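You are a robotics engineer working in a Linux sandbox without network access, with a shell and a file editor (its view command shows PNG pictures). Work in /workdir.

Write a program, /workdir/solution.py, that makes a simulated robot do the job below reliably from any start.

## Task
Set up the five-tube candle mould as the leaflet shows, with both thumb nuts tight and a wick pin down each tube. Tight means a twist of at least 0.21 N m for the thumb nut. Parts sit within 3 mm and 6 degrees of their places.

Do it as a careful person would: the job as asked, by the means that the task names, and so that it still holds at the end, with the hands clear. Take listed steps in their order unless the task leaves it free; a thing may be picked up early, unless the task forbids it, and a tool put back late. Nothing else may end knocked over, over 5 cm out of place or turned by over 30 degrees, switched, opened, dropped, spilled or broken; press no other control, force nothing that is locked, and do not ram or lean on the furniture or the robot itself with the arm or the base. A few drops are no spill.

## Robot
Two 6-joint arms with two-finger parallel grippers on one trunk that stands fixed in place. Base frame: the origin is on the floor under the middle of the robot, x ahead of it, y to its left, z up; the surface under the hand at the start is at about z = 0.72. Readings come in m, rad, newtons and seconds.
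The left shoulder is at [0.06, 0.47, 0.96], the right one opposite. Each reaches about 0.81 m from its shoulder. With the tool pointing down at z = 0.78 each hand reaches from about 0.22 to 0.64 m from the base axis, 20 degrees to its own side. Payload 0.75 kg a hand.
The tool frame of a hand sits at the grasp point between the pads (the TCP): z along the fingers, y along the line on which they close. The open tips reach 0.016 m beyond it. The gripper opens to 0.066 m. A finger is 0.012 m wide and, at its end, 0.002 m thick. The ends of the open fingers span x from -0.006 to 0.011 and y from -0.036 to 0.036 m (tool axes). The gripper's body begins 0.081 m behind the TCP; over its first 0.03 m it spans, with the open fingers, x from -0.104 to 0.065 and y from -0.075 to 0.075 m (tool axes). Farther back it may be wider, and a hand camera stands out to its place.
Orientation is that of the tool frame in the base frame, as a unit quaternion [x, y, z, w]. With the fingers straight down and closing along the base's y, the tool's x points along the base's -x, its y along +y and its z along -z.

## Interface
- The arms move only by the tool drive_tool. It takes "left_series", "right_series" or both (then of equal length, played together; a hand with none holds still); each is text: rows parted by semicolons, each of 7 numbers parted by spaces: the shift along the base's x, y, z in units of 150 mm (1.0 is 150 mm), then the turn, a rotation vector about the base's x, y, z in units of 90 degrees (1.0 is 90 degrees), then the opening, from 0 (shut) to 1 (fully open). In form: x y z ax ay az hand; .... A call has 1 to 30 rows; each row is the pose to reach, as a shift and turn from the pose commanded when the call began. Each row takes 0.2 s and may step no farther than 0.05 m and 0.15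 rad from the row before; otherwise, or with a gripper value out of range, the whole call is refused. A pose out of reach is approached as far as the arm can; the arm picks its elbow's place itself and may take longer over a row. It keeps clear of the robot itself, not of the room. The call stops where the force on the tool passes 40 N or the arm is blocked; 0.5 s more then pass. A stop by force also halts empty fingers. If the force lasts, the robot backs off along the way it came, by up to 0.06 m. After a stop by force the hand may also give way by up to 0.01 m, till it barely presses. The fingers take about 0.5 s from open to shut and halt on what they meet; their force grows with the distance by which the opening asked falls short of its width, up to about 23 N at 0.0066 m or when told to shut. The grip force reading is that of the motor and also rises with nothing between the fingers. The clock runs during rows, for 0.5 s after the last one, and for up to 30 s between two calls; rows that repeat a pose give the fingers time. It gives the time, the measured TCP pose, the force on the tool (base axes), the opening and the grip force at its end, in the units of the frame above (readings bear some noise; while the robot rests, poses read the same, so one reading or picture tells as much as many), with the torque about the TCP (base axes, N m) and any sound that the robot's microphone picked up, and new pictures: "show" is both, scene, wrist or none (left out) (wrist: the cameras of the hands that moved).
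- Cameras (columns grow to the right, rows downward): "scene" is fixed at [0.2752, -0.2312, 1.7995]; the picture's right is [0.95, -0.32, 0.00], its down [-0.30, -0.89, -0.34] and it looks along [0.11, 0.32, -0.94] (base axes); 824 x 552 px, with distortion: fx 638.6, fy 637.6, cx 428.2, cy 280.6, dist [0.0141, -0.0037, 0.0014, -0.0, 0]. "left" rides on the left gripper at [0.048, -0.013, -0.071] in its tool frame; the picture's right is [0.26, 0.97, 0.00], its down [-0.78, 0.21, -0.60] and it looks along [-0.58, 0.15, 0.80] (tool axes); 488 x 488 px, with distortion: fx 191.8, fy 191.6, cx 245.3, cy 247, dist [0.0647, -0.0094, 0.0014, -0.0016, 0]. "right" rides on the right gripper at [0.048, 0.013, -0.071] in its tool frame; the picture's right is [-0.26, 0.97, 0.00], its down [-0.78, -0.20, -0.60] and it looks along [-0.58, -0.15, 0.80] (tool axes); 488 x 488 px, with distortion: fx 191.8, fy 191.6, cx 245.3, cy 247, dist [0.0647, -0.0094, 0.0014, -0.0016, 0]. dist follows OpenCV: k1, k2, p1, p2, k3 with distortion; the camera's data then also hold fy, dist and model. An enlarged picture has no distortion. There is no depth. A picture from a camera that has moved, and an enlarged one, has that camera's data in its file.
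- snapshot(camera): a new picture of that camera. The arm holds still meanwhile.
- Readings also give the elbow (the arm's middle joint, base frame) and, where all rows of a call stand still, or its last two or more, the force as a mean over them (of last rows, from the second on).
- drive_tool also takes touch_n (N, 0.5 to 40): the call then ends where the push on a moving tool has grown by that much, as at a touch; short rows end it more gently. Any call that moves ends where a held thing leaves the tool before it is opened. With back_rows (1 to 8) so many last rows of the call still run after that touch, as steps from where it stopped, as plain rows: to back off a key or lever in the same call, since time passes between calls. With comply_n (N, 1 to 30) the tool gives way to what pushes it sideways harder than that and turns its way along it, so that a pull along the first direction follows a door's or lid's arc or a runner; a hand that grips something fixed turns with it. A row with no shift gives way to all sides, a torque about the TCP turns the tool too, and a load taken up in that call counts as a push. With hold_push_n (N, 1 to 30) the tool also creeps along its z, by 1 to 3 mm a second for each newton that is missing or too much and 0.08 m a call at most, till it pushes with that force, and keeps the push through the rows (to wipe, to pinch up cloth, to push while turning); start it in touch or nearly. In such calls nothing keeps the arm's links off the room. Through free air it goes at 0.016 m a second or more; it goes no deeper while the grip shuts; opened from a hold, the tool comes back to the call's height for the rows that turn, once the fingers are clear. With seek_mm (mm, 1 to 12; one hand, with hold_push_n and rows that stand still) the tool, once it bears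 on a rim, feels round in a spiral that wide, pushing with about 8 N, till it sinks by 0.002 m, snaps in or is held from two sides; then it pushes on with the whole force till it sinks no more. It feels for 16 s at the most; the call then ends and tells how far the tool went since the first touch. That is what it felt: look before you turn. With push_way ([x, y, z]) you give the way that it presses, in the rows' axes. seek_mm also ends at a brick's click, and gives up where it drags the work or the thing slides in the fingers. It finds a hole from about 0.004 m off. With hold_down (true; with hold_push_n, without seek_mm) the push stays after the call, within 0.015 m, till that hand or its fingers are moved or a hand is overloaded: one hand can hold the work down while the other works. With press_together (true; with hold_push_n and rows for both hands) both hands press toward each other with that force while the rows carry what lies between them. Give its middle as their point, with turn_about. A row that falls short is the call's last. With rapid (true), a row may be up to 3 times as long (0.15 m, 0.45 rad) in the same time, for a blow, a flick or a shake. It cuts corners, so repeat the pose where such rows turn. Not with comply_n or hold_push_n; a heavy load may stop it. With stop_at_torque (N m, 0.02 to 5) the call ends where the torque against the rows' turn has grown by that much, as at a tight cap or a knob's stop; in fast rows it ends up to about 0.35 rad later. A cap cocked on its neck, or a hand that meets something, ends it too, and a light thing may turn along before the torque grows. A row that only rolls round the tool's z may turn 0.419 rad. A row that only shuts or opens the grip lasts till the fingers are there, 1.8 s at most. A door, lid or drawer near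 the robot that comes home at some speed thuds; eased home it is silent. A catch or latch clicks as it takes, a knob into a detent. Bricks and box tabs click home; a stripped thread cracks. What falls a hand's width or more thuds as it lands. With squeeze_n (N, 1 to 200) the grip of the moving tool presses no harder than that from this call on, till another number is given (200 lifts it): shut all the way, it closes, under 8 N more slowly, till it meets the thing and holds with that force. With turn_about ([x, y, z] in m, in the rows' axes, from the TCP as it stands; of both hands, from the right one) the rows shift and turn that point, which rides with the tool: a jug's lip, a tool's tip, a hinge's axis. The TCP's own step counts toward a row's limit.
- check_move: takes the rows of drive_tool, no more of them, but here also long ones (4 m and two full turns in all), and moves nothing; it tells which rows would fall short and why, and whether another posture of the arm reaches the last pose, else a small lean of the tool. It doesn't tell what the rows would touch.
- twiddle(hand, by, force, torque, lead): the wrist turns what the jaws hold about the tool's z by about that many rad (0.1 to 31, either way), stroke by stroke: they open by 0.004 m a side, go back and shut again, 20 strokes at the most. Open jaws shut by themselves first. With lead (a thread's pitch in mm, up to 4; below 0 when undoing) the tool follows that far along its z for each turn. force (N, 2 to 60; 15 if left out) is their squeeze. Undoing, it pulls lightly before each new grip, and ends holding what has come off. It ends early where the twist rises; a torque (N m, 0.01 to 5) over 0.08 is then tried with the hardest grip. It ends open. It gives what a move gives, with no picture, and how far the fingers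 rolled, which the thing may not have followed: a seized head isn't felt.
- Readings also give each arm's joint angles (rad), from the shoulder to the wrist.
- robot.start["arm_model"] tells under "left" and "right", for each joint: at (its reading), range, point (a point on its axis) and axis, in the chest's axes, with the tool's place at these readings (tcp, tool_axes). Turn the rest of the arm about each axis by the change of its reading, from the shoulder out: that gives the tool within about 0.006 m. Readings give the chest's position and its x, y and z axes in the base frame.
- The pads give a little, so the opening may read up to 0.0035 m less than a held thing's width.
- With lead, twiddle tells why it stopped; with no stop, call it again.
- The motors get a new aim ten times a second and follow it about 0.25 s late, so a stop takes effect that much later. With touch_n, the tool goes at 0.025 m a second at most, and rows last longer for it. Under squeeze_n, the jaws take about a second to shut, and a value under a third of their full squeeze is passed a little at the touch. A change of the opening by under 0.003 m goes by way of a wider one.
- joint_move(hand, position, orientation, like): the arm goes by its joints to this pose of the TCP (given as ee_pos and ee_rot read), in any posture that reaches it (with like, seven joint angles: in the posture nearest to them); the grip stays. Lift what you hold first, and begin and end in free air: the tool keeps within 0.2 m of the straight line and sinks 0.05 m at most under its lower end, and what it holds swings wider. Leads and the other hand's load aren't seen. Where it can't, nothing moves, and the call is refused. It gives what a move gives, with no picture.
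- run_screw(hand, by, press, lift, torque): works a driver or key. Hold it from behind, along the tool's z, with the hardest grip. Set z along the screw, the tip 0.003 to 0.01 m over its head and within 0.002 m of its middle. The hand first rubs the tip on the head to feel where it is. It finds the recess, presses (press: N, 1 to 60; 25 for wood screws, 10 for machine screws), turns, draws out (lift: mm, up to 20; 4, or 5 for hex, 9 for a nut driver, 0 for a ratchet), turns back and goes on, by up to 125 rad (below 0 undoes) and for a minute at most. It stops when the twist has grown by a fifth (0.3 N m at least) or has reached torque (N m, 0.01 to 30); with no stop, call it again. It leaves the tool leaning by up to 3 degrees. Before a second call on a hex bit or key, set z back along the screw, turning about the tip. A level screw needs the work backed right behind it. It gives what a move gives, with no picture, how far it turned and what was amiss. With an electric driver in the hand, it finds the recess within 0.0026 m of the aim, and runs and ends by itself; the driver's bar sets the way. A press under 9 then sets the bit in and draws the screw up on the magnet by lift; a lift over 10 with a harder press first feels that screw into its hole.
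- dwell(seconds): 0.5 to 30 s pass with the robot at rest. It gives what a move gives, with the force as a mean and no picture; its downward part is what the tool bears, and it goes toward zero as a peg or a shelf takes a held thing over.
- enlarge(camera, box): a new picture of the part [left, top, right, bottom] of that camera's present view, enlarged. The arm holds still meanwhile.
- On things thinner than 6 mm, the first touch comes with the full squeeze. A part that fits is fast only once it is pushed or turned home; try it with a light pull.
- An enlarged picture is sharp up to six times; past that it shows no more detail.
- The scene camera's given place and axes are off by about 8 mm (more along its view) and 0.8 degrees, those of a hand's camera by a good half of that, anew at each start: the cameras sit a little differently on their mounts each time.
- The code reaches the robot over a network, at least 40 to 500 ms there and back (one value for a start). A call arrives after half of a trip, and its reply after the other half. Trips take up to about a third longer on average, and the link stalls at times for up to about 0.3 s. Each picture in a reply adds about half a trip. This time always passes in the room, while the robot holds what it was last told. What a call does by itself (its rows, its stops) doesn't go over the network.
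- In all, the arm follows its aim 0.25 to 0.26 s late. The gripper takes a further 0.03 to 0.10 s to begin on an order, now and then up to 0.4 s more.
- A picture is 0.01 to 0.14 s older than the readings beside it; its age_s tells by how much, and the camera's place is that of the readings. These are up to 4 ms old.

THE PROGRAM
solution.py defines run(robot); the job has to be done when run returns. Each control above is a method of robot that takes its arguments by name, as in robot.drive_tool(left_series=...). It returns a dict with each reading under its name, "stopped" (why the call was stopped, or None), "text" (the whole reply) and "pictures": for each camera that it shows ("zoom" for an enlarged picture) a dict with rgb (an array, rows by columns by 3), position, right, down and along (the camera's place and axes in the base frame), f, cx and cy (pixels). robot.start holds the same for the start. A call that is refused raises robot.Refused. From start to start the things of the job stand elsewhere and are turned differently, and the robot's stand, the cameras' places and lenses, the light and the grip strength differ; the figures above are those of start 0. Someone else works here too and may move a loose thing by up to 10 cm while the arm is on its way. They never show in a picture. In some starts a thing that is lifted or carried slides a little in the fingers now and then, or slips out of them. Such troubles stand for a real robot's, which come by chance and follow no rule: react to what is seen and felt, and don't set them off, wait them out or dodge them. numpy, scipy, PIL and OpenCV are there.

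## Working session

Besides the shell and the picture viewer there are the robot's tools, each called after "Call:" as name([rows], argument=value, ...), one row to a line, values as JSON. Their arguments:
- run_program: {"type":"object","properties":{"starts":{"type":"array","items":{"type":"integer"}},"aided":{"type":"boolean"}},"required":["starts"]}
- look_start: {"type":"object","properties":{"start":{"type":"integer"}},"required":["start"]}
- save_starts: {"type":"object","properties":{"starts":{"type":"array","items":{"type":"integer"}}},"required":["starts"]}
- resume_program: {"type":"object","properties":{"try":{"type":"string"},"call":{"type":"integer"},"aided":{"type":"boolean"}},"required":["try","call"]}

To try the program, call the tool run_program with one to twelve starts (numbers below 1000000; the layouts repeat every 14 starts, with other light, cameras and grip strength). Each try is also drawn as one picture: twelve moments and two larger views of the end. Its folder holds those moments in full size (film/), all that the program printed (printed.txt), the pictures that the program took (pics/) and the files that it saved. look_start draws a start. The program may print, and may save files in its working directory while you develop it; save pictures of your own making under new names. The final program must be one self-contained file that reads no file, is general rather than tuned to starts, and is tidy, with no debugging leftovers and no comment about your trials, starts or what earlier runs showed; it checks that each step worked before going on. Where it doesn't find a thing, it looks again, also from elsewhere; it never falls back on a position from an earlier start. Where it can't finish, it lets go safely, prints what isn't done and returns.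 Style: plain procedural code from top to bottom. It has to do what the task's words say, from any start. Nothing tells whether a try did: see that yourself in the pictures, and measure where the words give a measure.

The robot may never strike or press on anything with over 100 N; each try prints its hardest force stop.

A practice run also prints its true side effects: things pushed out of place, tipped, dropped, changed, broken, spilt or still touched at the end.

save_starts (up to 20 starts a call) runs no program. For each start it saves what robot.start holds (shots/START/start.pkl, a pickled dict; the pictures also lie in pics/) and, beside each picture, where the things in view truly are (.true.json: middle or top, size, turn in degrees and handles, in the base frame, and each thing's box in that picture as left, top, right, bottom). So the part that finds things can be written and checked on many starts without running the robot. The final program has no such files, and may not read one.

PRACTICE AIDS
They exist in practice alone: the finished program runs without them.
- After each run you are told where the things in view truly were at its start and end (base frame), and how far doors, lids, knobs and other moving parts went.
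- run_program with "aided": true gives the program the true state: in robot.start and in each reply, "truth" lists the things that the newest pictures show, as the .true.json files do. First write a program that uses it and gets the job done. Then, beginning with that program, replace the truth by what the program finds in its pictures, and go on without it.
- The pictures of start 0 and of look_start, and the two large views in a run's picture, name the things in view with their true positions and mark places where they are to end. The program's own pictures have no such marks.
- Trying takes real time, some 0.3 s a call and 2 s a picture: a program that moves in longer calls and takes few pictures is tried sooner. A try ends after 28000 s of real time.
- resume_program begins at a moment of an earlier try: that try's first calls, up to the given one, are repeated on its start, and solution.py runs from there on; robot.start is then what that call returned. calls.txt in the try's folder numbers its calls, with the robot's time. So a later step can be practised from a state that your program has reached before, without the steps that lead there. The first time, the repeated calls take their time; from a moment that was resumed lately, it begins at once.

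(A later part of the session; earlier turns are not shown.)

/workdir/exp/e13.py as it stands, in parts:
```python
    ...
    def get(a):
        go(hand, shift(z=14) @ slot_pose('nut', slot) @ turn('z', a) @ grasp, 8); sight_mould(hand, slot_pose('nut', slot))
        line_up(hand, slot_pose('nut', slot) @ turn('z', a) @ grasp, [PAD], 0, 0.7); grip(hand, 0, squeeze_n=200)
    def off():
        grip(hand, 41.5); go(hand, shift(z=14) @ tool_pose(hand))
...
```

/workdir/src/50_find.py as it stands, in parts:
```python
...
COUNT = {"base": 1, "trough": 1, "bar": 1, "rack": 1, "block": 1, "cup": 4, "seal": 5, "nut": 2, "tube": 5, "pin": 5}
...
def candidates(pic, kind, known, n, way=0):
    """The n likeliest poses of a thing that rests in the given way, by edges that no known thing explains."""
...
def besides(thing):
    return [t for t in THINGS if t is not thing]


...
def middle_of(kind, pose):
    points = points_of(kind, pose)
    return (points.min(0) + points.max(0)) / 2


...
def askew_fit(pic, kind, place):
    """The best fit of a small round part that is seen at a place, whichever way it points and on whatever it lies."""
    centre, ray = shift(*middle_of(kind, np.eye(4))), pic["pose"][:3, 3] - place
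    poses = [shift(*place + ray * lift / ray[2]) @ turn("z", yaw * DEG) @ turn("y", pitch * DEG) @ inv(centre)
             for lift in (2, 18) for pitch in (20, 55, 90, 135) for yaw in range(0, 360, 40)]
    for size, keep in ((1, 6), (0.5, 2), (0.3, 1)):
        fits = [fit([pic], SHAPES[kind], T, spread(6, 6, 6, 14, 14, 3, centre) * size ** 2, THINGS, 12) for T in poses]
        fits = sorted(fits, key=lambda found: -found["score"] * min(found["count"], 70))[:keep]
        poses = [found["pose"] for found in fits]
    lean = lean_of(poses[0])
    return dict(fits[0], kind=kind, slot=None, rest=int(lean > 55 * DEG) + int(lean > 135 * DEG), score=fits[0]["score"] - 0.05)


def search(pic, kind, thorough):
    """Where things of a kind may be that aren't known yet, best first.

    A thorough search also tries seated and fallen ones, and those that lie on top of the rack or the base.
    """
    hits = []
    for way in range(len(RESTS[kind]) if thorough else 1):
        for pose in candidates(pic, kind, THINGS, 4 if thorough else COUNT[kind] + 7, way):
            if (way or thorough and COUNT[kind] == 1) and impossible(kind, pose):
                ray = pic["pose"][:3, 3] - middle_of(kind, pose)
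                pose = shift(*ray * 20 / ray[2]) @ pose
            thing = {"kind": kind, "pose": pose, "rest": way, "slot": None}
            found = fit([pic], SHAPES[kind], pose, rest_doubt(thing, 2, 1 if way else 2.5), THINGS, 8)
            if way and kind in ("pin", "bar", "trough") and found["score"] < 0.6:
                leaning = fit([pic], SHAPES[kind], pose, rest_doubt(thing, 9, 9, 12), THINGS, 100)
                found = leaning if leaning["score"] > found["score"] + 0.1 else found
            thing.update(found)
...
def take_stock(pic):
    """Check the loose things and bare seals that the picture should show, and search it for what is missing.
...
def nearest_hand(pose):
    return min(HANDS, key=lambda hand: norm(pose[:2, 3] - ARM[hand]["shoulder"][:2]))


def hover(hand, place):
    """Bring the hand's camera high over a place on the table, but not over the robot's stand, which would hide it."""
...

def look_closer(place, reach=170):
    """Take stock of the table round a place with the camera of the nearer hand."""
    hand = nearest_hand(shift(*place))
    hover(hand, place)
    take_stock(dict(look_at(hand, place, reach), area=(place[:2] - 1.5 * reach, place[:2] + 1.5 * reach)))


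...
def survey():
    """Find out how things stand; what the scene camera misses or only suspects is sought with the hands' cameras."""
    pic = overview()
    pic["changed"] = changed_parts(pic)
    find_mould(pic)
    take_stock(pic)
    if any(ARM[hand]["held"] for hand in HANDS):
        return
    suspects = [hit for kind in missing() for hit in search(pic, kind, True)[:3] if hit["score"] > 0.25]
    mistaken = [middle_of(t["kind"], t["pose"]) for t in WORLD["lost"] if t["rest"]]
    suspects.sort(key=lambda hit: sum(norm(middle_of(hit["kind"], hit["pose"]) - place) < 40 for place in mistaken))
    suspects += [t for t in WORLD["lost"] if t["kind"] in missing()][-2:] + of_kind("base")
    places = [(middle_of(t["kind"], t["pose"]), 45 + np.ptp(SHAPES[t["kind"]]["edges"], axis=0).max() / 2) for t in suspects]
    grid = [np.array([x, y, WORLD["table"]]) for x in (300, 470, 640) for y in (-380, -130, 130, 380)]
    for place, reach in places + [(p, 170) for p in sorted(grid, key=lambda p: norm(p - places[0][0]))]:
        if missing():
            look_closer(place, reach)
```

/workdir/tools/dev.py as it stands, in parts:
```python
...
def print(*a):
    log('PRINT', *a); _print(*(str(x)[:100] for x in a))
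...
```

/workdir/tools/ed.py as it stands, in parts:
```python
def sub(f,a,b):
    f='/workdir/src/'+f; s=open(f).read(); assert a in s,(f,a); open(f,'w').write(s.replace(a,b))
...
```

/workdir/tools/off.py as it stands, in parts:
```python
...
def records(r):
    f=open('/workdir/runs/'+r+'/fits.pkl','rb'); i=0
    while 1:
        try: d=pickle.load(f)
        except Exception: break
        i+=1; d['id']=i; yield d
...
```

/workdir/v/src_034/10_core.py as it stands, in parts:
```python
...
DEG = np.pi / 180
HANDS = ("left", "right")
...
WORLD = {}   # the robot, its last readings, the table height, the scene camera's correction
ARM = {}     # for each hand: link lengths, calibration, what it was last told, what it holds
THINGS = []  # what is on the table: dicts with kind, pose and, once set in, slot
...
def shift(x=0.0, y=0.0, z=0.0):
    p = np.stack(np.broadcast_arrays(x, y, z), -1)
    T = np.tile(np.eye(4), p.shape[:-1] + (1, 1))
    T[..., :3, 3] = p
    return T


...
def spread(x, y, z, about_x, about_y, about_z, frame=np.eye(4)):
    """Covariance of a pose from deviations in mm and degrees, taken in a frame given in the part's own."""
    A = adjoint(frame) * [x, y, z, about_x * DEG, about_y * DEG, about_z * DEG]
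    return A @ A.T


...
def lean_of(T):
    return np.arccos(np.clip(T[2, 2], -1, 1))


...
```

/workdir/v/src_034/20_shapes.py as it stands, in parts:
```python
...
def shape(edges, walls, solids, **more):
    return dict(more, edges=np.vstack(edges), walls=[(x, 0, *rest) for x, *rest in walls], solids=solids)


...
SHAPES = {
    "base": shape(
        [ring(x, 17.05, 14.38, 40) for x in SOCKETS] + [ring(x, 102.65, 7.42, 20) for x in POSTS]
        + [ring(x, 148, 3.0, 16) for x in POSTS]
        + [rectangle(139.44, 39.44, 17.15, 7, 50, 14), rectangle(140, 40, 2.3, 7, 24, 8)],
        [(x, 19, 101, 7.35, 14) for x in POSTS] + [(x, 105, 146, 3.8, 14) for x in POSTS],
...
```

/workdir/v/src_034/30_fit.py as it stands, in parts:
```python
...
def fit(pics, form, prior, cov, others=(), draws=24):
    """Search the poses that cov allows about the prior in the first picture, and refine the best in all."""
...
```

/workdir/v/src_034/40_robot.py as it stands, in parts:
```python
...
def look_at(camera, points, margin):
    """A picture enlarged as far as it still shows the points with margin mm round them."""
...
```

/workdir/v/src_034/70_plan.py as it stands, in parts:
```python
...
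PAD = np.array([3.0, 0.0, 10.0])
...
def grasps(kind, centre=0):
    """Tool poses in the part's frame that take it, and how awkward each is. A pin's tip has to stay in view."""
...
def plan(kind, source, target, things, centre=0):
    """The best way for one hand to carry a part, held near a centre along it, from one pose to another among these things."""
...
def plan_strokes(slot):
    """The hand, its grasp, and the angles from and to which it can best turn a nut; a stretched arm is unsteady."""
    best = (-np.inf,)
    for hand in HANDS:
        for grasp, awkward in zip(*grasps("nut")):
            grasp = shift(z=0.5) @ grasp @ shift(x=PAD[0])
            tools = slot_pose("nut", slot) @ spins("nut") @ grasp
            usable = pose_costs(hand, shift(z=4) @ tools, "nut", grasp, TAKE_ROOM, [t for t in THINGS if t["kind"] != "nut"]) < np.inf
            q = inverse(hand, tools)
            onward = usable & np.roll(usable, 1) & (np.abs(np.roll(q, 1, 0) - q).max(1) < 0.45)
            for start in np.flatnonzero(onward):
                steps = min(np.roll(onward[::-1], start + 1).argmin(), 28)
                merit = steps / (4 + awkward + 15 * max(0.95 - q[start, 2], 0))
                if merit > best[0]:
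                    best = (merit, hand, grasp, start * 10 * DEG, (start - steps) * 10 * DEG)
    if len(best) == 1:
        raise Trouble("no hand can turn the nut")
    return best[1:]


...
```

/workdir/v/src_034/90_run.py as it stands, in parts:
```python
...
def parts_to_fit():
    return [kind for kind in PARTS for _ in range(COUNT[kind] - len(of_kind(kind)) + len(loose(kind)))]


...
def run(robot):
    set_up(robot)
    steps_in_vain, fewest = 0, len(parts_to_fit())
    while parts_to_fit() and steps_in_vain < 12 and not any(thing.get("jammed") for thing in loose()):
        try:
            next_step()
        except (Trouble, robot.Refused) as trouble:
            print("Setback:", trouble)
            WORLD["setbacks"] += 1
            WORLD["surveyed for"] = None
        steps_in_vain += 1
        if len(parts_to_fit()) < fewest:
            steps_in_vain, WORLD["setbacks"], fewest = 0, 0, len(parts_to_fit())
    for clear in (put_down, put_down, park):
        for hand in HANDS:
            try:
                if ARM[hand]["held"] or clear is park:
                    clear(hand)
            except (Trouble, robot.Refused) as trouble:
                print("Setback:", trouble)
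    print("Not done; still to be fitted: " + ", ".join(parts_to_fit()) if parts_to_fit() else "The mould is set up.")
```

View /tmp/m.png

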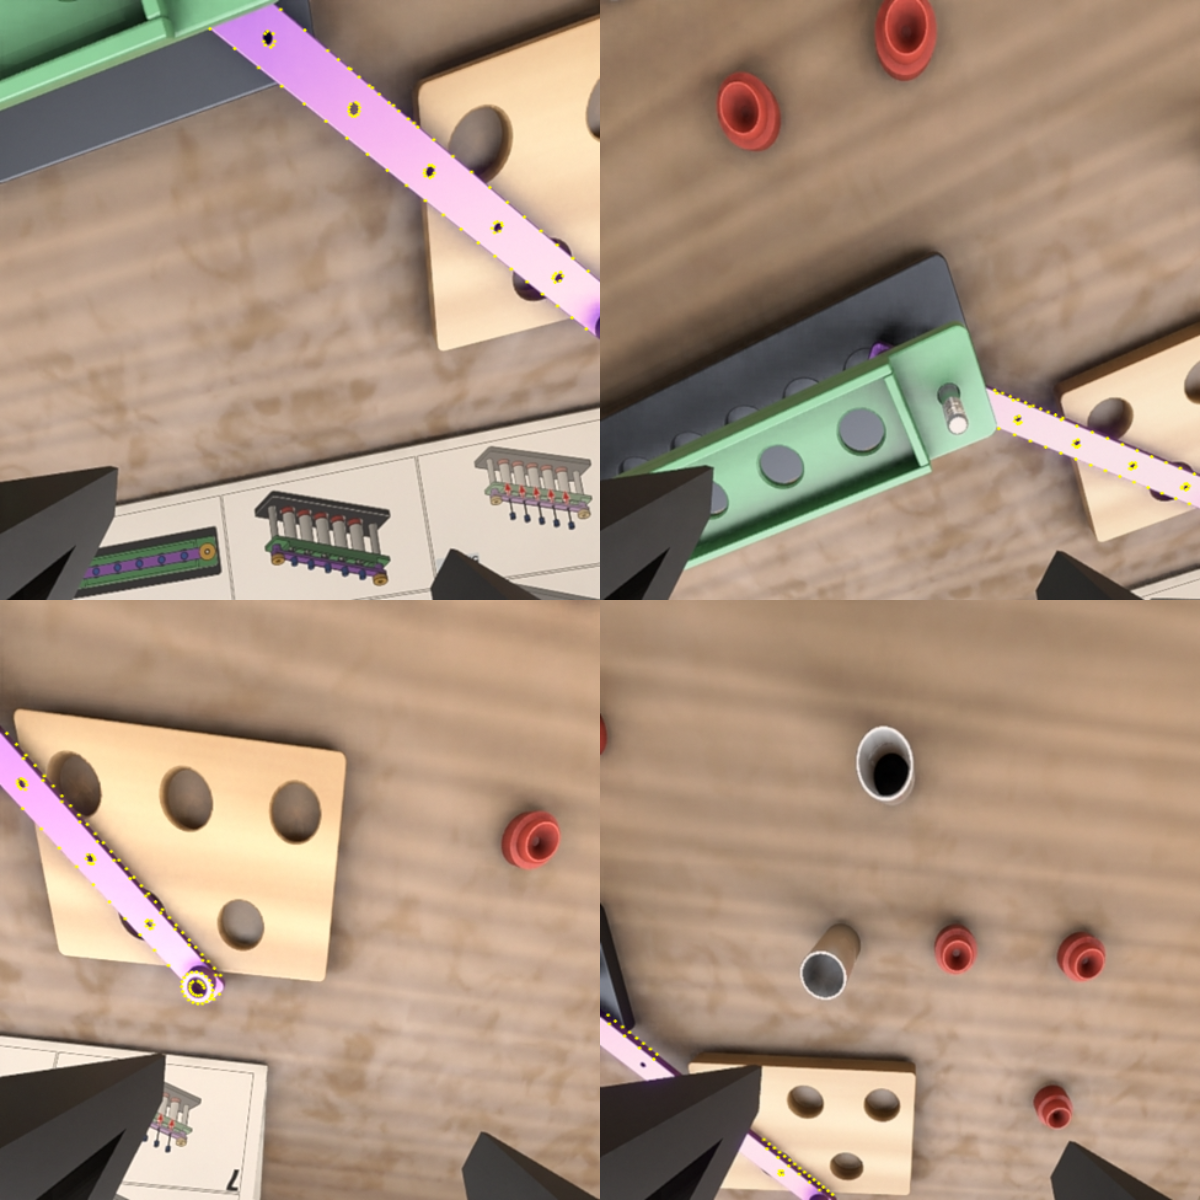

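```bash
cd /workdir; python3 - <<'E'
exec(open('/workdir/tools/ed.py').read())
sub('50_find.py','''        for pose in candidates(pic, kind, THINGS, 4 if thorough else COUNT[kind] + 7, way):
''','''        hints = [t["pose"] for t in pic.get("hints", ()) if t["kind"] == kind and t["rest"] == way]
        for pose in candidates(pic, kind, THINGS, 4 if thorough else COUNT[kind] + 7, way) + hints:
''')
sub('50_find.py','''def look_closer(place, reach=170):
    """Take stock of the table round a place with the camera of the nearer hand."""
    hand = nearest_hand(shift(*place))
    hover(hand, place)
    take_stock(dict(look_at(hand, place, reach), area=(place[:2] - 1.5 * reach, place[:2] + 1.5 * reach)))
''','''def look_closer(place, reach=170, hints=()):
    """Take stock of the table round a place with the camera of the nearer hand, helped by the scene camera's hints."""
    hand = nearest_hand(shift(*place))
    hover(hand, place)
    hints = [t for t in hints if norm(middle_of(t["kind"], t["pose"]) - place) < reach / 2]
    take_stock(dict(look_at(hand, place, reach), area=(place[:2] - 1.5 * reach, place[:2] + 1.5 * reach), hints=hints))
''')
sub('50_find.py','''    mistaken = [middle_of''','''    hints = [hit for hit in suspects if hit["score"] > 0.48]
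    mistaken = [middle_of''')
sub('50_find.py','''            look_closer(place, reach)
''','''            look_closer(place, reach, hints)
''')
E
cat > /tmp/t1.py <<'E'
exec(open('/workdir/tools/off.py').read())
R='/workdir/runs/035_start110/'
st=pickle.load(open(R+'state0123.pkl','rb')); ARM.update(st['ARM']); WORLD.update(st['WORLD'])
pic,keep,table=pickle.load(open(R+'o0150.pkl','rb')); THINGS[:]=keep; WORLD['overview']=pic
S=search(pic,'bar',True)[:1]
for d in records('035_start110'):
    p=d['pic']
    if d['id'] in (85,87,109,111):
        print(d['id'],[(h['rest'],h['pose'][:3,3].round(),round(h['score'],2),h['count']) for h in search(dict(p,hints=S),'bar',True)[:2]])
    if d['id']>111: break
E
python3 /tmp/t1.py; cat src/10_core.py src/40_robot.py src/60_calibrate.py; cat build.sh
```

```text
85 [(2, array([549., 233., 759.]), np.float64(0.65), 88), (0, array([572., 257., 734.]), np.float64(0.37), 225)]
87 [(2, array([549., 234., 759.]), np.float64(0.61), 63), (0, array([460.,  56., 852.]), np.float64(0.28), 138)]
109 [(2, array([550., 232., 761.]), np.float64(0.62), 94)]
111 []
"""Set up the five-tube candle mould: seals, tubes, trough, wick bar, thumb nuts, wick pins.

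The program calibrates both arms and all cameras on the mould base, finds each part by fitting
its edges to the pictures, and sets it in under the eye of the hand's camera.
Lengths are in mm, angles in rad, and poses are 4 x 4 matrices in the robot's base frame.
"""
from contextlib import suppress

import cv2
import numpy as np
from numpy.linalg import inv, norm
from scipy.ndimage import maximum_filter
from scipy.optimize import least_squares
from scipy.spatial import ConvexHull
from scipy.spatial.transform import Rotation

DEG = np.pi / 180
HANDS = ("left", "right")
SIDE = {"left": -1, "right": 1}
FULL_GAP, EMPTY_GAP = 66.0, 1.0
CLEAR_HEIGHT = 175.0
LEAFLET_X = 660.0        # the leaflet leans at the far side of the table, from here on
STAND_EDGE = (192, 846)  # x and z of the front edge of the robot's own stand, with a margin
UP = np.array([0.0, 0.0, 1.0])

WORLD = {}   # the robot, its last readings, the table height, the scene camera's correction
ARM = {}     # for each hand: link lengths, calibration, what it was last told, what it holds
THINGS = []  # what is on the table: dicts with kind, pose and, once set in, slot


class Trouble(Exception):
    """A step did not work."""


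# ---------------------------------------------------------------- poses

def shift(x=0.0, y=0.0, z=0.0):
    p = np.stack(np.broadcast_arrays(x, y, z), -1)
    T = np.tile(np.eye(4), p.shape[:-1] + (1, 1))
    T[..., :3, 3] = p
    return T


def turn(axis, angle):
    i, j = {"x": (1, 2), "y": (2, 0), "z": (0, 1)}[axis]
    T = np.tile(np.eye(4), np.shape(angle) + (1, 1))
    T[..., i, i] = T[..., j, j] = np.cos(angle)
    T[..., j, i] = np.sin(angle)
    T[..., i, j] = -np.sin(angle)
    return T


def to_pose(x):
    """Pose from a shift and a rotation vector."""
    T = shift(*x[:3])
    T[:3, :3] = Rotation.from_rotvec(x[3:6]).as_matrix()
    return T


def to_vector(T):
    return np.r_[T[:3, 3], Rotation.from_matrix(T[:3, :3]).as_rotvec()]


def apply(T, points):
    return np.asarray(points, float) @ T[:3, :3].T + T[:3, 3]


def adjoint(T):
    A = np.zeros((6, 6))
    A[:3, :3] = A[3:, 3:] = T[:3, :3]
    A[:3, 3:] = np.cross(T[:3, 3], T[:3, :3].T).T
    return A


def spread(x, y, z, about_x, about_y, about_z, frame=np.eye(4)):
    """Covariance of a pose from deviations in mm and degrees, taken in a frame given in the part's own."""
    A = adjoint(frame) * [x, y, z, about_x * DEG, about_y * DEG, about_z * DEG]
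    return A @ A.T


def yaw_of(T):
    return np.arctan2(T[1, 0], T[0, 0])


def lean_of(T):
    return np.arccos(np.clip(T[2, 2], -1, 1))


def upright(T):
    return shift(*T[:3, 3]) @ turn("z", yaw_of(T))


# ---------------------------------------------------------------- kinematics

DOWN = turn("y", np.pi)
LINK_TO_TOOL = turn("y", np.pi / 2)
JOINT_LOW = np.array([-0.9, -0.9, 0.42, -1.6, 0.1, -2.95])
JOINT_HIGH = np.array([1.8, 1.21, 2.6, 1.6, 2.1, 2.95])


def links(hand, q):
    """Poses of the elbow, the wrist and the tool for joint angles q[..., 6]."""
    arm, s = ARM[hand], SIDE[hand]
    q = np.moveaxis(np.asarray(q, float), -1, 0)
    elbow = shift(*arm["shoulder"]) @ turn("z", s * q[0]) @ turn("y", q[1] + arm["crook"]) @ shift(z=arm["upper"])
    wrist = elbow @ turn("y", q[2] - arm["crook"] - np.pi / 2) @ shift(x=arm["fore"])
    tool = wrist @ turn("x", s * q[3]) @ turn("y", q[4]) @ turn("x", s * q[5]) @ shift(x=arm["hand"]) @ LINK_TO_TOOL
    return elbow, wrist, tool


def forward(hand, q):
    return links(hand, q)[2]


def inverse(hand, T):
    """Joint angles, elbow up, for tool poses T[..., 4, 4]."""
    arm, s = ARM[hand], SIDE[hand]
    a, b = arm["upper"], arm["fore"]
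    w = T[..., :3, 3] - T[..., :3, 2] * arm["hand"] - arm["shoulder"]
    d = np.clip(norm(w, axis=-1), 50, a + b - 1e-6)
    azimuth = np.arctan2(w[..., 1], w[..., 0])
    rise = np.arctan2(w[..., 2], norm(w[..., :2], axis=-1))
    q1 = np.pi / 2 - rise - np.arccos((a * a + d * d - b * b) / (2 * a * d)) - arm["crook"]
    q2 = np.pi - np.arccos((a * a + b * b - d * d) / (2 * a * b)) + arm["crook"]
    M = turn("y", np.pi / 2 - q1 - q2) @ turn("z", -azimuth) @ T @ LINK_TO_TOOL.T
    return np.stack([s * azimuth, q1, q2, s * np.arctan2(M[..., 1, 0], -M[..., 2, 0]),
                     np.arccos(np.clip(M[..., 0, 0], -1, 1)), s * np.arctan2(M[..., 0, 1], M[..., 0, 2])], -1)


def joint_room(hand, q):
    """How far true joint angles stay inside their range; negative where they leave it."""
    read = q - ARM[hand]["offset"]
    return np.minimum(read - JOINT_LOW, JOINT_HIGH - read).min(-1)


def jacobian(hand, q):
    """Motion of the tool, in its own axes, for a turn of each joint."""
    D = inv(forward(hand, q)) @ forward(hand, q + 1e-5 * np.eye(6))
    return np.array([D[:, 0, 3], D[:, 1, 3], D[:, 2, 3], D[:, 2, 1], D[:, 0, 2], D[:, 1, 0]]) / 1e-5


# ---------------------------------------------------------------- readings and pictures

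def call(control, **arguments):
    reply = getattr(WORLD["robot"], control)(**arguments)
    WORLD["readings"].update(reply)
    return reply


def camera_pose(data):
    T = shift(*np.array(data["position"]) * 1000)
    T[:3, :3] = Rotation.from_matrix(np.c_[data["right"], data["down"], data["along"]]).as_matrix()
    return T


def read_joints(hand):
    """The motors' angles, sharpened by the finer reading of the tool's position."""
    readings = WORLD["readings"]
    q = np.delete(readings[hand + "_joint angles"], 2)
    T = shift(*np.array(readings[hand + "_ee_pos"]) * 1000)
    T[:3, :3] = Rotation.from_quat(readings[hand + "_ee_rot"]).as_matrix()
    weight = np.array([20, 20, 20, 1500, 1500, 1500])
    J = jacobian(hand, q) * weight[:, None]
    return q + np.linalg.solve(J.T @ J + 2500 ** 2 * np.eye(6), J.T @ (to_vector(inv(forward(hand, q)) @ T) * weight))


def joints(hand):
    """The calibrated joint angles."""
    return read_joints(hand) + ARM[hand]["offset"]


def tool_pose(hand):
    return forward(hand, joints(hand))


def hand_camera(hand, read):
    arm = ARM[hand]
    return forward(hand, read + arm["offset"]) @ arm["mount"] @ arm["remount"]


def finger_gap(hand):
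    return WORLD["readings"][hand + "_finger_gap"] * 1000


def set_up(robot):
    start = robot.start
    THINGS.clear()
    WORLD.clear()
    WORLD.update(robot=robot, readings=dict(start), table=720.0, scene=camera_pose(start["pictures"]["scene"]),
                 lost=[], setbacks=0, random=np.random.default_rng(0))
    chest = np.round(start["chest position"], 3) * 1000
    for hand in HANDS:
        model = start["arm_model"][hand]
        shoulder, elbow, wrist, tcp = (np.array(p) * 1000 + chest for p in
                                       (model["point"][1], model["point"][3], model["point"][5], model["tcp"]))
        upper = elbow - shoulder
        outward = turn("z", SIDE[hand] * model["at"][0])[:3, 0]
        arm = ARM[hand] = {"shoulder": shoulder, "upper": norm(upper), "fore": norm(wrist - elbow),
                           "hand": norm(tcp - wrist), "crook": np.arctan2(upper @ outward, upper[2]) - model["at"][1],
                           "offset": np.zeros(6), "remount": np.eye(4), "slack": np.zeros(6),
                           "gap": FULL_GAP, "held": None, "parked": False}
        arm["aim"] = read_joints(hand)
        arm["mount"] = inv(forward(hand, arm["aim"])) @ camera_pose(start["pictures"][hand])


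def limb(a, b, radius):
    corners = radius * np.array([(x, y, z) for x in (-1, 1) for y in (-1, 1) for z in (-1, 1)])
    return hull(np.vstack([a + corners, b + corners]))


def robot_screens(camera):
    """The parts of the robot that may hide something from a camera, as pose, solids and margin."""
    screens = []
    for hand in HANDS:
        elbow, wrist, tool = links(hand, joints(hand))
        solids = [hull(piece) for piece in hand_pieces(finger_gap(hand))]
        if camera == hand:
            screens.append((tool, solids[:4], 1.2))
        else:
            limbs = [limb(elbow[:3, 3], wrist[:3, 3], 32), limb(ARM[hand]["shoulder"], elbow[:3, 3], 36)]
            screens += [(tool, solids, 4), (np.eye(4), limbs, 4)]
    return screens


def enlarged(camera, box):
    data = call("enlarge", camera=camera, box=[int(round(v)) for v in box])["pictures"]["zoom"]
    pic = {"rgb": data["rgb"], "f": data["f"], "centre": np.array([data["cx"], data["cy"]]) - 0.5,
           "pose": WORLD["scene"], "screens": robot_screens(camera)}
    if camera in HANDS:
        arm = ARM[camera]
        pic["read"] = inverse(camera, camera_pose(data) @ inv(arm["mount"]))
        pic["tool"] = forward(camera, pic["read"] + arm["offset"])
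        pic["pose"] = hand_camera(camera, pic["read"])
    return pic


def lens_pixels(camera, points):
    """Where points lie in a camera's plain picture, and that picture's size."""
    lens = WORLD["robot"].start["pictures"][camera]
    pose = WORLD["scene"] if camera == "scene" else hand_camera(camera, read_joints(camera))
    Q = apply(inv(pose), points)
    xy = np.clip(Q[:, :2] / np.maximum(Q[:, 2:], 1.0), -1.4, 1.4)
    k1, k2 = lens.get("dist", (0, 0))[:2]
    r2 = (xy ** 2).sum(1, keepdims=True)
    return xy * (1 + k1 * r2 + k2 * r2 ** 2) * lens["f"] + [lens["cx"], lens["cy"]], np.array(lens["rgb"].shape[1::-1])


def look_at(camera, points, margin):
    """A picture enlarged as far as it still shows the points with margin mm round them."""
    around = margin * np.vstack([np.eye(3), -np.eye(3)])
    pixels, size = lens_pixels(camera, (np.reshape(points, (-1, 1, 3)) + around).reshape(-1, 3))
    pixels = np.clip(pixels, 0, size)
    half = size / 2 * np.clip((np.ptp(pixels, axis=0) / size).max(), 1 / 6, 1.0 if camera == "scene" else 0.72)
    middle = np.clip((pixels.min(0) + pixels.max(0)) / 2, half, size - half)
    return enlarged(camera, np.r_[middle - half, middle + half])


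def points_of(kind, T):
    return apply(T, outline(SHAPES[kind], np.array([0.0, 500.0, 0.0]))[:, :3])


def mosaic(camera, points, across):
    """One sharp picture of the points, joined from enlarged tiles that are brought to one exposure."""
    pixels, size = lens_pixels(camera, points)
    plain = call("snapshot", camera=camera)["pictures"][camera]["rgb"]
    span, tiles = size / across * 1.1, []
    for cell in np.unique(pixels * across // size, axis=0):
        if ((cell >= 0) & (cell < across)).all():
            corner = cell / (across - 1) * (size - span)
            left, top, right, bottom = np.r_[corner, corner + span].astype(int)
            tile = enlarged(camera, (left, top, right, bottom))
            gain = np.median(plain[top:bottom, left:right]) / max(np.median(tile["rgb"]), 1)
            tiles.append(dict(tile, rgb=cv2.convertScaleAbs(tile["rgb"], alpha=gain)))
    return joined(tiles)


def joined(tiles):
    f = np.mean([t["f"] for t in tiles])
    low = np.min([-t["centre"] * f / t["f"] for t in tiles], 0)
    high = np.max([(t["rgb"].shape[1::-1] - t["centre"]) * f / t["f"] for t in tiles], 0)
    size = tuple(int(v) for v in high - low)
    rgb = np.zeros(size[::-1] + (3,), np.uint8)
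    for t in tiles:
        M = np.c_[np.eye(2) * f / t["f"], -t["centre"] * f / t["f"] - low]
        covered = cv2.warpAffine(np.ones(t["rgb"].shape[:2], np.uint8), M, size, flags=cv2.INTER_NEAREST) > 0
        rgb[covered] = cv2.warpAffine(t["rgb"], M, size, flags=cv2.INTER_CUBIC, borderMode=cv2.BORDER_REPLICATE)[covered]
    return dict(tiles[-1], rgb=rgb, f=f, centre=-low)


# ---------------------------------------------------------------- calibrating on the mould base
# The unknowns are the base's place and turn, and for each arm six joint offsets and the camera's seat.

ARM_SPREAD = np.r_[np.array([1.2, 0.5, 0.8, 3, 0.8, 3]) * DEG, 5, 5, 5, np.full(3, 0.35 * DEG)]


def calibration_views(hand, base, n):
    """Joint angles, well above the table, from which the hand's camera sees the base in the most varied ways."""
    q = np.random.default_rng(0).uniform(JOINT_LOW + 0.1, JOINT_HIGH - 0.1, (150000, 6))
    tool = forward(hand, q)
    seen = (inv(tool @ ARM[hand]["mount"]) @ base @ [0, 0, 30, 1])[:, :3]
    height = lowest(tool, FULL_GAP)
    usable = ((height > CLEAR_HEIGHT + 25) & (height < 300) & (tool[:, 0, 3] > 210) & (tool[:, 0, 3] < 580)
              & (np.abs(tool[:, 1, 3]) < 480) & (tool[:, 2, 2] < -0.72)
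              & (np.abs(seen[:, 0]) < 0.4 * seen[:, 2]) & (np.abs(seen[:, 1] + 0.35 * seen[:, 2]) < 0.22 * seen[:, 2]))
    chosen = np.flatnonzero(usable)[:400]
    gains = []
    for i in chosen:
        J = adjoint(inv(base) @ tool[i]) @ np.c_[jacobian(hand, q[i]), np.eye(6)] * ARM_SPREAD
        J = np.c_[J, np.eye(6)[:, [0, 1, 2, 5]] * [10, 10, 10, 0.02]] * np.array([1, 1, 1, 150, 150, 150])[:, None]
        gains.append(J.T @ J * (800 / norm(seen[i])) ** 2)
    known, views = np.eye(16), []
    for _ in range(min(n, len(gains))):
        best = np.linalg.slogdet(known + gains)[1].argmax()
        known = known + gains[best]
        gains[best] = gains[best] * 0
        views.append(q[chosen[best]])
    return sorted(views, key=lambda view: view[5])


def solve_calibration(sightings, base):
    """Set the arms' calibration from sightings of the base and the fingertips, and give the base's pose."""
    scale = np.r_[15, 15, 8, 2 * DEG, ARM_SPREAD, ARM_SPREAD]
    terms = []
    for hand, what, pic, found in sightings:
        in_camera = inv(pic["pose"]) @ found["pose"]
        cov = inv(found["info"] + 1e-6 * np.eye(6)) + spread(0.25, 0.25, 0.25, 0.06, 0.06, 0.06, inv(in_camera))
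        terms.append((hand, what, pic["read"], in_camera, inv(np.linalg.cholesky(cov))))

    def adopt(x):
        x = x * scale
        for hand, part in zip(HANDS, (x[4:16], x[16:])):
            ARM[hand].update(offset=part[:6], remount=to_pose(part[6:]))
        return base @ shift(*x[:3]) @ turn("z", x[3])

    def misfit(x):
        pose, rows = adopt(x), [x]
        for hand, what, read, in_camera, weight in terms:
            arm = ARM[hand]
            camera = inv(pose) @ hand_camera(hand, read) if what == "base" else arm["mount"] @ arm["remount"]
            miss = weight @ to_vector(camera @ in_camera)
            rows.append(miss / (1 + miss @ miss / 40) ** 0.25)
        return np.concatenate(rows)

    return adopt(least_squares(misfit, np.zeros(len(scale)), method="lm", ftol=1e-4).x)


def find_base():
    """The base's pose as the scene camera sees it, and as it would then stand on the table.

    After a setback a hand's camera suggests further places.
    """
    pic = overview()
    fits = [fit([pic], SHAPES["base"], T, spread(5, 5, 12, 1, 1, 1.5)) for T in candidates(pic, "base", [], 4)]
    if WORLD["setbacks"]:
        hand = HANDS[WORLD["setbacks"] % 2]
        place = np.array([400, -100 * SIDE[hand], WORLD["table"]])
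        hover(hand, place)
        fits += [fit([pic], SHAPES["base"], T, spread(20, 20, 12, 1, 1, 4), draws=100)
                 for T in candidates(look_at(hand, place, 300), "base", [], 2)]
    if all(found["score"] < 0.45 for found in fits):
        raise Trouble("the mould base is not in sight")
    seen = max(fits, key=lambda found: found["score"])["pose"]
    return seen, shift(*onto_plane(pic, project(pic, seen[:3, 3]), WORLD["table"])) @ turn("z", yaw_of(seen))


def calibrate():
    """Find the base, then learn from views of it where the hands and the three cameras truly are."""
    seen, first = find_base()
    base, sightings = first, []
    for hand in HANDS:
        ARM[hand]["gap"], good = 50.0, 0
        for q in calibration_views(hand, base, 7):
            travel(hand, forward(hand, q))
            pic = look_at(hand, points_of("base", base), 40 if good < 2 else 20)
            doubt = spread(10, 10, 10, 3, 3, 3, inv(base) @ pic["pose"]) * (1 if good < 2 else 0.4)
            found = fit([pic], SHAPES["base"], base, doubt, draws=60)
            if found["score"] > 0.42:
                sightings.append((hand, "base", pic, found))
                good += 1
            if sum(s[:2] == (hand, "tips") for s in sightings) < 3:
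                tips = fingertips(finger_gap(hand))
                pic = dict(look_at(hand, apply(tool_pose(hand), tips["edges"][:, :3]), 5), screens=[])
                found = fit([pic], tips, pic["tool"], spread(5, 5, 5, 0.4, 0.4, 0.4), draws=40)
                if found["score"] > 0.55:
                    sightings.append((hand, "tips", pic, found))
            base = solve_calibration(sightings, first)
        park(hand)
        if good < 4:
            raise Trouble("the %s hand's camera can't make out the mould base" % hand)
    pic = look_at("scene", points_of("base", base), 40)
    found = fit([pic], SHAPES["base"], base, spread(12, 12, 12, 1, 1, 1), draws=60)
    before, after = (onto_plane(pic, project(pic, points_of("base", T)), base[2, 3]) for T in (seen, found["pose"]))
    if np.median(norm(after - before, axis=1)) > 2:
        raise Trouble("the mould base has been moved")
    WORLD["table"] = base[2, 3]
    WORLD["scene"] = base @ inv(found["pose"]) @ WORLD["scene"]
    THINGS.append({"kind": "base", "pose": base, "slot": 0, "seat": np.eye(4)})


#!/bin/bash
cd /workdir
if [ "$1" = dev ]; then shift; cat src/*.py tools/dev.py "$@" > solution.py; else cat src/*.py > solution.py; fi
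python3 -m py_compile solution.py && wc -l solution.py
```

```bash
cd /workdir; python3 - <<'E'
exec(open('/workdir/tools/ed.py').read())
sub('90_run.py','''    steps_in_vain, fewest = 0, len(parts_to_fit())
''','''    setbacks = (Trouble, robot.Refused, ValueError, cv2.error)
    steps_in_vain, fewest = 0, len(parts_to_fit())
''')
s=open('src/90_run.py').read().replace('except (Trouble, robot.Refused) as trouble','except setbacks as trouble'); open('src/90_run.py','w').write(s)
E
./build.sh; python3 - <<'E'
import ast,builtins,re,symtable
src=open('/workdir/solution.py').read(); t=ast.parse(src)
top=set()
for n in t.body:
    if isinstance(n,(ast.FunctionDef,ast.ClassDef)): top.add(n.name)
    elif isinstance(n,ast.Assign):
        for x in n.targets:
            for y in ast.walk(x):
                if isinstance(y,ast.Name): top.add(y.id)
    elif isinstance(n,(ast.Import,ast.ImportFrom)):
        for a in n.names: top.add(a.asname or a.name)
loads={n.id for n in ast.walk(t) if isinstance(n,ast.Name) and isinstance(n.ctx,ast.Load)}
print('unused',top-loads)
def walk(s):
    for y in s.get_symbols():
        if y.is_global() and y.get_name() not in top and not hasattr(builtins,y.get_name()): print('undefined',s.get_name(),y.get_name())
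    for c in s.get_children(): walk(c)
walk(symtable.symtable(src,'s','exec'))
for f in t.body:
    if isinstance(f,ast.FunctionDef):
        L={n.id for n in ast.walk(f) if isinstance(n,ast.Name) and isinstance(n.ctx,ast.Load)}
        S={n.id for n in ast.walk(f) if isinstance(n,ast.Name) and isinstance(n.ctx,ast.Store)}|{a.arg for a in f.args.args}
        if S-L-{'_'}: print('unused local',f.name,S-L-{'_'})
L=[len(l) for l in src.split('\n')]; print(max(L),sum(l>120 for l in L),sum(l>130 for l in L))
E
grep -n "#" solution.py; grep -n "print\|open(\|pickle\|truth" solution.py; sed -n 1,84p src/20_shapes.py; sed -n 95,117p src/20_shapes.py; sed -n 1,59p src/30_fit.py
```

```text
2239 solution.py
unused {'run'}
undefined top x
undefined top s
undefined top t
undefined top i
undefined top kind
undefined top height
undefined top yaw
undefined top z
134 33 2
22:LEAFLET_X = 660.0        # the leaflet leans at the far side of the table, from here on
23:STAND_EDGE = (192, 846)  # x and z of the front edge of the robot's own stand, with a margin
26:WORLD = {}   # the robot, its last readings, the table height, the scene camera's correction
27:ARM = {}     # for each hand: link lengths, calibration, what it was last told, what it holds
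28:THINGS = []  # what is on the table: dicts with kind, pose and, once set in, slot
35:# ---------------------------------------------------------------- poses
93:# ---------------------------------------------------------------- kinematics
142:# ---------------------------------------------------------------- shapes of the parts
143:# A shape has edges (rows of point and direction), round walls, whose outline depends on the
144:# viewpoint, and convex solids that hide what lies behind them. Its origin is under its middle.
282:# ---------------------------------------------------------------- fitting shapes to pictures
283:# A picture is a dict with rgb, f, centre, pose (of the camera) and screens (what of the robot is in view).
336:    if lean_of(T) > 1 and form["solids"]:  # seen edge-on, a ring's many points would outvote the rest
449:# ---------------------------------------------------------------- readings and pictures
597:# ---------------------------------------------------------------- moving
598:# The joints sag under the arm's weight and stick within a band about their command. Each arm keeps
599:# "aim", the motor angles it should now have, and "slack", the side of that band each joint is on.
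824:# ---------------------------------------------------------------- finding things on the table
828:# Range of hue (degrees) and of saturation by which a kind of thing is known.
833:# The ways a thing can rest, upright first: its pose over a point of the table, the height of its clearest edges
834:# and, where it has fallen over, its holds: how far along, how high, and with the fingers turned how far from crosswise.
1188:# ---------------------------------------------------------------- calibrating on the mould base
1189:# The unknowns are the base's place and turn, and for each arm six joint offsets and the camera's seat.
1298:# ---------------------------------------------------------------- planning how to take and set a part
1299:# For each part: where along the base it goes and at what height, how far it slides into its seat and how
1300:# well it must be lined up for that, its width between the fingers, and the height at which the pads take it.
1600:# ---------------------------------------------------------------- taking and setting parts
2094:# ---------------------------------------------------------------- the job
1445:        footprint = np.zeros((61, 61), "u1")
1447:        cv2.fillConvexPoly(footprint, cv2.convexHull(cells), 1)
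1448:        to_low, to_tall = cv2.erode(low, footprint), cv2.erode(tall, footprint)
2226:            print("Setback:", trouble)
2238:                print("Setback:", trouble)
2239:    print("Not done; still to be fitted: " + ", ".join(parts_to_fit()) if parts_to_fit() else "The mould is set up.")
# ---------------------------------------------------------------- shapes of the parts
# A shape has edges (rows of point and direction), round walls, whose outline depends on the
# viewpoint, and convex solids that hide what lies behind them. Its origin is under its middle.

SOCKETS = (-80, -40, 0, 40, 80)
POSTS = (-120, 120)


def ring(x, z, r, n, y=0.0):
    a = (np.arange(n) + 0.5) * 2 * np.pi / n
    return np.c_[x + r * np.cos(a), y + r * np.sin(a), np.full(n, z), -np.sin(a), np.cos(a), np.zeros(n)]


def segment(a, b, n):
    a, d = np.array(a, float), np.subtract(b, a)
    return np.c_[a + np.outer((np.arange(n) + 0.5) / n, d), np.tile(d / norm(d), (n, 1))]


def rectangle(x, y, z, corner, n_long, n_short):
    return np.vstack([segment((corner - x, s * y, z), (x - corner, s * y, z), n_long) for s in (1, -1)]
                     + [segment((s * x, corner - y, z), (s * x, y - corner, z), n_short) for s in (1, -1)])


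def dodecagon(z, r):
    corners = [(r * np.cos(a), r * np.sin(a), z) for a in (np.arange(13) + 0.5) * np.pi / 6]
    return np.vstack([segment(a, b, 4) for a, b in zip(corners, corners[1:])])


def hull(points):
    return np.unique(ConvexHull(points).equations.round(5), axis=0)


def slab(x0, x1, y0, y1, z0, z1, corner=0.0):
    return hull([(x + sx * a, y + sy * b, z) for x, sx in ((x0, 1), (x1, -1)) for y, sy in ((y0, 1), (y1, -1))
                 for z in (z0, z1) for a, b in ((corner, 0), (0, corner))])


def cone(x, z0, z1, r0, r1):
    return hull([(x + r * np.cos(a), r * np.sin(a), z) for z, r in ((z0, r0), (z1, r1))
                 for a in np.arange(16) * np.pi / 8])


def shape(edges, walls, solids, **more):
    return dict(more, edges=np.vstack(edges), walls=[(x, 0, *rest) for x, *rest in walls], solids=solids)


def merged(parts):
    """One shape from pairs of an upright part's kind and pose."""
    form = {"edges": np.zeros((0, 6)), "walls": [], "solids": []}
    for kind, T in parts:
        edges, (dx, dy, dz) = SHAPES[kind]["edges"], T[:3, 3]
        form["edges"] = np.vstack([form["edges"], np.c_[apply(T, edges[:, :3]), edges[:, 3:] @ T[:3, :3].T]])
        form["walls"] += [(x + dx, y + dy, z0 + dz, z1 + dz, r, n) for x, y, z0, z1, r, n in SHAPES[kind]["walls"]]
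        form["solids"] += [planes @ inv(T) for planes in SHAPES[kind]["solids"]]
    return form


SHAPES = {
    "base": shape(
        [ring(x, 17.05, 14.38, 40) for x in SOCKETS] + [ring(x, 102.65, 7.42, 20) for x in POSTS]
        + [ring(x, 148, 3.0, 16) for x in POSTS]
        + [rectangle(139.44, 39.44, 17.15, 7, 50, 14), rectangle(140, 40, 2.3, 7, 24, 8)],
        [(x, 19, 101, 7.35, 14) for x in POSTS] + [(x, 105, 146, 3.8, 14) for x in POSTS],
        [slab(-139.4, 139.4, -39.4, 39.4, 0, 17, 4)] + [cone(x, 5, 102.6, 7.3, 7.3) for x in POSTS]
        + [cone(x, 50, 147, 3.75, 3.75) for x in POSTS]),
    "seal": shape(
        [ring(0, 30, 7.96, 24), ring(0, 30, 8.6, 24), ring(0, 17.95, 13, 48), ring(0, 0.95, 13, 48)],
        [(0, 2, 17, 13, 8), (0, 20, 25, 9.8, 4)],
        [cone(0, 0, 17.9, 13, 13), cone(0, 5, 25, 9.8, 9.8), cone(0, 25, 30, 9.8, 8.6)]),
    "tube": shape(
        [ring(0, 80, 10.68, 40), ring(0, 80, 11.63, 40), ring(0, 0.4, 12, 40)],
        [(0, 2, 78, 11.95, 24)],
        [cone(0, 0, 79.8, 11.9, 11.9)],
        bore=(ring(0, 0.2, 10.55, 40), 80, 10.2)),
    "trough": shape(
        [ring(x, 10, 10.68, 32) for x in SOCKETS] + [ring(x, 10, 4.2, 24) for x in POSTS]
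        + [rectangle(134.8, 24, 0.7, 6, 30, 8), rectangle(101.7, 23.75, 21.8, 4, 30, 8), rectangle(99, 20.25, 21.9, 1, 30, 8)]
        + [segment((s * 134.6, -18, 10), (s * 134.6, 18, 10), 10) for s in (1, -1)]
        + [segment((s * 106, t * 23.65, 10), (s * 129, t * 23.65, 10), 6) for s in (1, -1) for t in (1, -1)],
        [],
        [slab(-134.6, 134.6, -23.6, 23.6, 0, 10, 3), slab(-101.7, 101.7, 20.3, 23.7, 1, 21.8),
         slab(-101.7, 101.7, -23.7, -20.3, 1, 21.8), slab(99, 101.7, -22, 22, 1, 21.8), slab(-101.7, -99, -22, 22, 1, 21.8)]),
    "bar": shape(
        [ring(x, 22, 4.42, 24) for x in SOCKETS] + [ring(x, 22, 4.2, 24) for x in POSTS]
        [(0, 108, 121, 6.4, 8), (0, 24, 106, 1.4, 20), (0, 2, 24, 1.4, 14)],
        [cone(0, 106.8, 121.8, 6.25, 6.25), cone(0, 1, 108, 1.45, 1.45)]),
    "rack": shape(
        [ring(28 * i, 20, 13.4, 32, 28 * (-1) ** (i + 1)) for i in range(-2, 3)]
        + [rectangle(79.7, 54.7, 20, 4, 30, 20), rectangle(80, 55, 0.4, 4, 16, 10)],
        [],
        [slab(-79.7, 79.7, -54.7, 54.7, 0, 20, 2)]),
    "block": shape(
        [ring(25 * i, 46, 2.6, 6, 25 * (-1) ** (i + 1)) for i in range(-2, 3)]
        + [rectangle(70, 45, 46, 4, 30, 20), rectangle(70, 45, 0.4, 4, 16, 10)],
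        [],
        [slab(-70, 70, -45, 45, 0, 46, 2)]),
    "cup": shape(
        [ring(0, 35, 27.7, 48), ring(0, 35, 26.2, 48), ring(0, 0.5, 27.7, 48)],
        [(0, 2, 33, 27.7, 12)],
        [cone(0, 0, 35, 27.7, 27.7)]),
}


def box_corners(x0, x1, y, z0, z1):
    return [(x, s * y, z) for x in (x0, x1) for s in (1, -1) for z in (z0, z1)]


# ---------------------------------------------------------------- fitting shapes to pictures
# A picture is a dict with rgb, f, centre, pose (of the camera) and screens (what of the robot is in view).

def project(pic, points):
    Q = apply(inv(pic["pose"]), points)
    return Q[..., :2] / np.maximum(Q[..., 2:], 1.0) * pic["f"] + pic["centre"]


def onto_plane(pic, pixels, z):
    pixels = np.asarray(pixels, float)
    rays = np.concatenate([(pixels - pic["centre"]) / pic["f"], np.ones_like(pixels[..., :1])], -1) @ pic["pose"][:3, :3].T
    eye = pic["pose"][:3, 3]
    return eye + rays * (z - eye[2]) / np.minimum(rays[..., 2:], -1e-3)


def in_frame(pic, pixels, margin=3):
    return ((pixels > margin) & (pixels < np.array(pic["rgb"].shape[1::-1]) - 1 - margin)).all(-1)


def outline(form, eye):
    edges = [form["edges"]]
    for x, y, z0, z1, r, n in form["walls"]:
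        d = eye[:2] - [x, y]
        for a in np.arctan2(d[1], d[0]) + np.array([1, -1]) * np.arccos(min(1, r / norm(d))):
            u, v = x + r * np.cos(a), y + r * np.sin(a)
            edges.append(segment((u, v, z0), (u, v, z1), n))
    return np.vstack(edges)


def hidden(points, eye, solids, margin):
    """Which points have a solid, grown by margin, between them and the eye."""
    out = np.zeros(len(points), bool)
    for planes in solids:
        a = points @ planes[:, :3].T + planes[:, 3] - margin
        b = planes[:, :3] @ eye + planes[:, 3] - margin
        t = a / np.where(a == b, 1e-9, a - b)
        out |= np.where(a > b, t, 0).max(1, initial=0) < np.where(a < b, t, 1).min(1, initial=1)
    return out


def through_bore(form, eye):
    """What the eye sees of the far end of a hollow shape."""
    edges, top, radius = form.get("bore", (np.zeros((0, 6)), 1, 0))
    return edges[norm(edges[:, :2] + (eye[:2] - edges[:, :2]) * top / max(eye[2], 1), axis=1) < radius]


def visible_edges(pic, form, T, others=()):
    eye = pic["pose"][:3, 3]
    local_eye = apply(inv(T), eye)
    edges = outline(form, local_eye)
    edges = np.vstack([edges[~hidden(edges[:, :3], local_eye, form["solids"], -0.15)], through_bore(form, local_eye)])
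    edges = edges[in_frame(pic, project(pic, apply(T, edges[:, :3])))]
    for pose, solids, margin in pic["screens"] + [(t["pose"], SHAPES[t["kind"]]["solids"], 0.6) for t in others]:
        edges = edges[~hidden(apply(inv(pose) @ T, edges[:, :3]), apply(inv(pose), eye), solids, margin)]
    if lean_of(T) > 1 and form["solids"]:  # seen edge-on, a ring's many points would outvote the rest
        cell = 2.5 * pic["f"] / norm(local_eye)
        edges = edges[np.unique(project(pic, apply(T, edges[:, :3])) // cell, axis=0, return_index=True)[1]]
    return edges
```

```bash
cd /workdir; awk 'length>126 {print FILENAME": "FNR": "$0}' src/*.py
```

```text
src/50_find.py: 88:     before = cv2.warpAffine(first["rgb"], np.c_[np.eye(2) * scale, pic["centre"] - first["centre"] * scale], pic["rgb"].shape[1::-1])
src/50_find.py: 217:     return dict(fits[0], kind=kind, slot=None, rest=int(lean > 55 * DEG) + int(lean > 135 * DEG), score=fits[0]["score"] - 0.05)
src/70_plan.py: 33:     return poses, ((np.abs(x) - abs(centre)) / (18 if kind == "bar" else 12)) ** 2 + higher + (tilt / 20) ** 2 + np.abs(roll) / 4
src/70_plan.py: 119:             usable = pose_costs(hand, shift(z=4) @ tools, "nut", grasp, TAKE_ROOM, [t for t in THINGS if t["kind"] != "nut"]) < np.inf
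src/70_plan.py: 255:     x, y, z, yaw, pitch, roll = WORLD["random"].uniform((260, -80, 200, -1, -0.9, -0.4), (520, 80, 440, 1, 0.3, 0.4), (1500, 6)).T
src/80_handle.py: 47:         fits = [fit([pic], SHAPES[thing["kind"]], T, widen * spread(1.5, 0.4, 1.5, 1, 3, 1, inv(T) @ pic["tool"] @ shift(*PAD)),
src/80_handle.py: 334:     way = plan(kind, thing["pose"], target, besides(thing), np.clip(-2000 * thing["pose"][2, 0], -80, 80) * (COUNT[kind] == 1))
src/80_handle.py: 376:     poses = [shift(*head + ray * lift / ray[2]) @ to_pose(np.r_[0, 0, 0, axis / norm(axis) * pitch * DEG]) @ shift(*-head) @ pose
```

```bash
cd /workdir; python3 - <<'E'
exec(open('/workdir/tools/ed.py').read())
sub('50_find.py','''    before = cv2.warpAffine(first["rgb"], np.c_[np.eye(2) * scale, pic["centre"] - first["centre"] * scale], pic["rgb"].shape[1::-1])
''','''    warp = np.c_[np.eye(2) * scale, pic["centre"] - first["centre"] * scale]
    before = cv2.warpAffine(first["rgb"], warp, pic["rgb"].shape[1::-1])
''')
sub('50_find.py','''    lean = lean_of(poses[0])
    return dict(fits[0], kind=kind, slot=None, rest=int(lean > 55 * DEG) + int(lean > 135 * DEG), score=fits[0]["score"] - 0.05)
''','''    rest = int(np.digitize(lean_of(poses[0]) / DEG, (55, 135)))
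    return dict(fits[0], kind=kind, slot=None, rest=rest, score=fits[0]["score"] - 0.05)
''')
sub('70_plan.py','''    return poses, ((np.abs(x) - abs(centre)) / (18 if kind == "bar" else 12)) ** 2 + higher + (tilt / 20) ** 2 + np.abs(roll) / 4
''','''    off_centre = (np.abs(x) - abs(centre)) / (18 if kind == "bar" else 12)
    return poses, off_centre ** 2 + higher + (tilt / 20) ** 2 + np.abs(roll) / 4
''')
sub('70_plan.py','''    best = (-np.inf,)
    for hand in HANDS:
        for grasp, awkward in zip(*grasps("nut")):''','''    best, others = (-np.inf,), [t for t in THINGS if t["kind"] != "nut"]
    for hand in HANDS:
        for grasp, awkward in zip(*grasps("nut")):''')
sub('70_plan.py','''TAKE_ROOM, [t for t in THINGS if t["kind"] != "nut"]) < np.inf''','''TAKE_ROOM, others) < np.inf''')
sub('70_plan.py','''    x, y, z, yaw, pitch, roll = WORLD["random"].uniform((260, -80, 200, -1, -0.9, -0.4), (520, 80, 440, 1, 0.3, 0.4), (1500, 6)).T
''','''    least, most = (260, -80, 200, -1, -0.9, -0.4), (520, 80, 440, 1, 0.3, 0.4)
    x, y, z, yaw, pitch, roll = WORLD["random"].uniform(least, most, (1500, 6)).T
''')
sub('80_handle.py','''        fits = [fit([pic], SHAPES[thing["kind"]], T, widen * spread(1.5, 0.4, 1.5, 1, 3, 1, inv(T) @ pic["tool"] @ shift(*PAD)),
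                    besides(thing), draws) for T in poses]
''','''        doubts = [widen * spread(1.5, 0.4, 1.5, 1, 3, 1, inv(T) @ pic["tool"] @ shift(*PAD)) for T in poses]
        fits = [fit([pic], SHAPES[thing["kind"]], T, doubt, besides(thing), draws) for T, doubt in zip(poses, doubts)]
''')
sub('80_handle.py','''    way = plan(kind, thing["pose"], target, besides(thing), np.clip(-2000 * thing["pose"][2, 0], -80, 80) * (COUNT[kind] == 1))
''','''    low_end = np.clip(-2000 * thing["pose"][2, 0], -80, 80) * (COUNT[kind] == 1)
    way = plan(kind, thing["pose"], target, besides(thing), low_end)
''')
E
./build.sh; cp -r src v/src_036; df -h /workdir | tail -1; du -sh runs
```

```text
2243 solution.py
/dev/vda        252G   33G   49G  41% /
32G	runs
```

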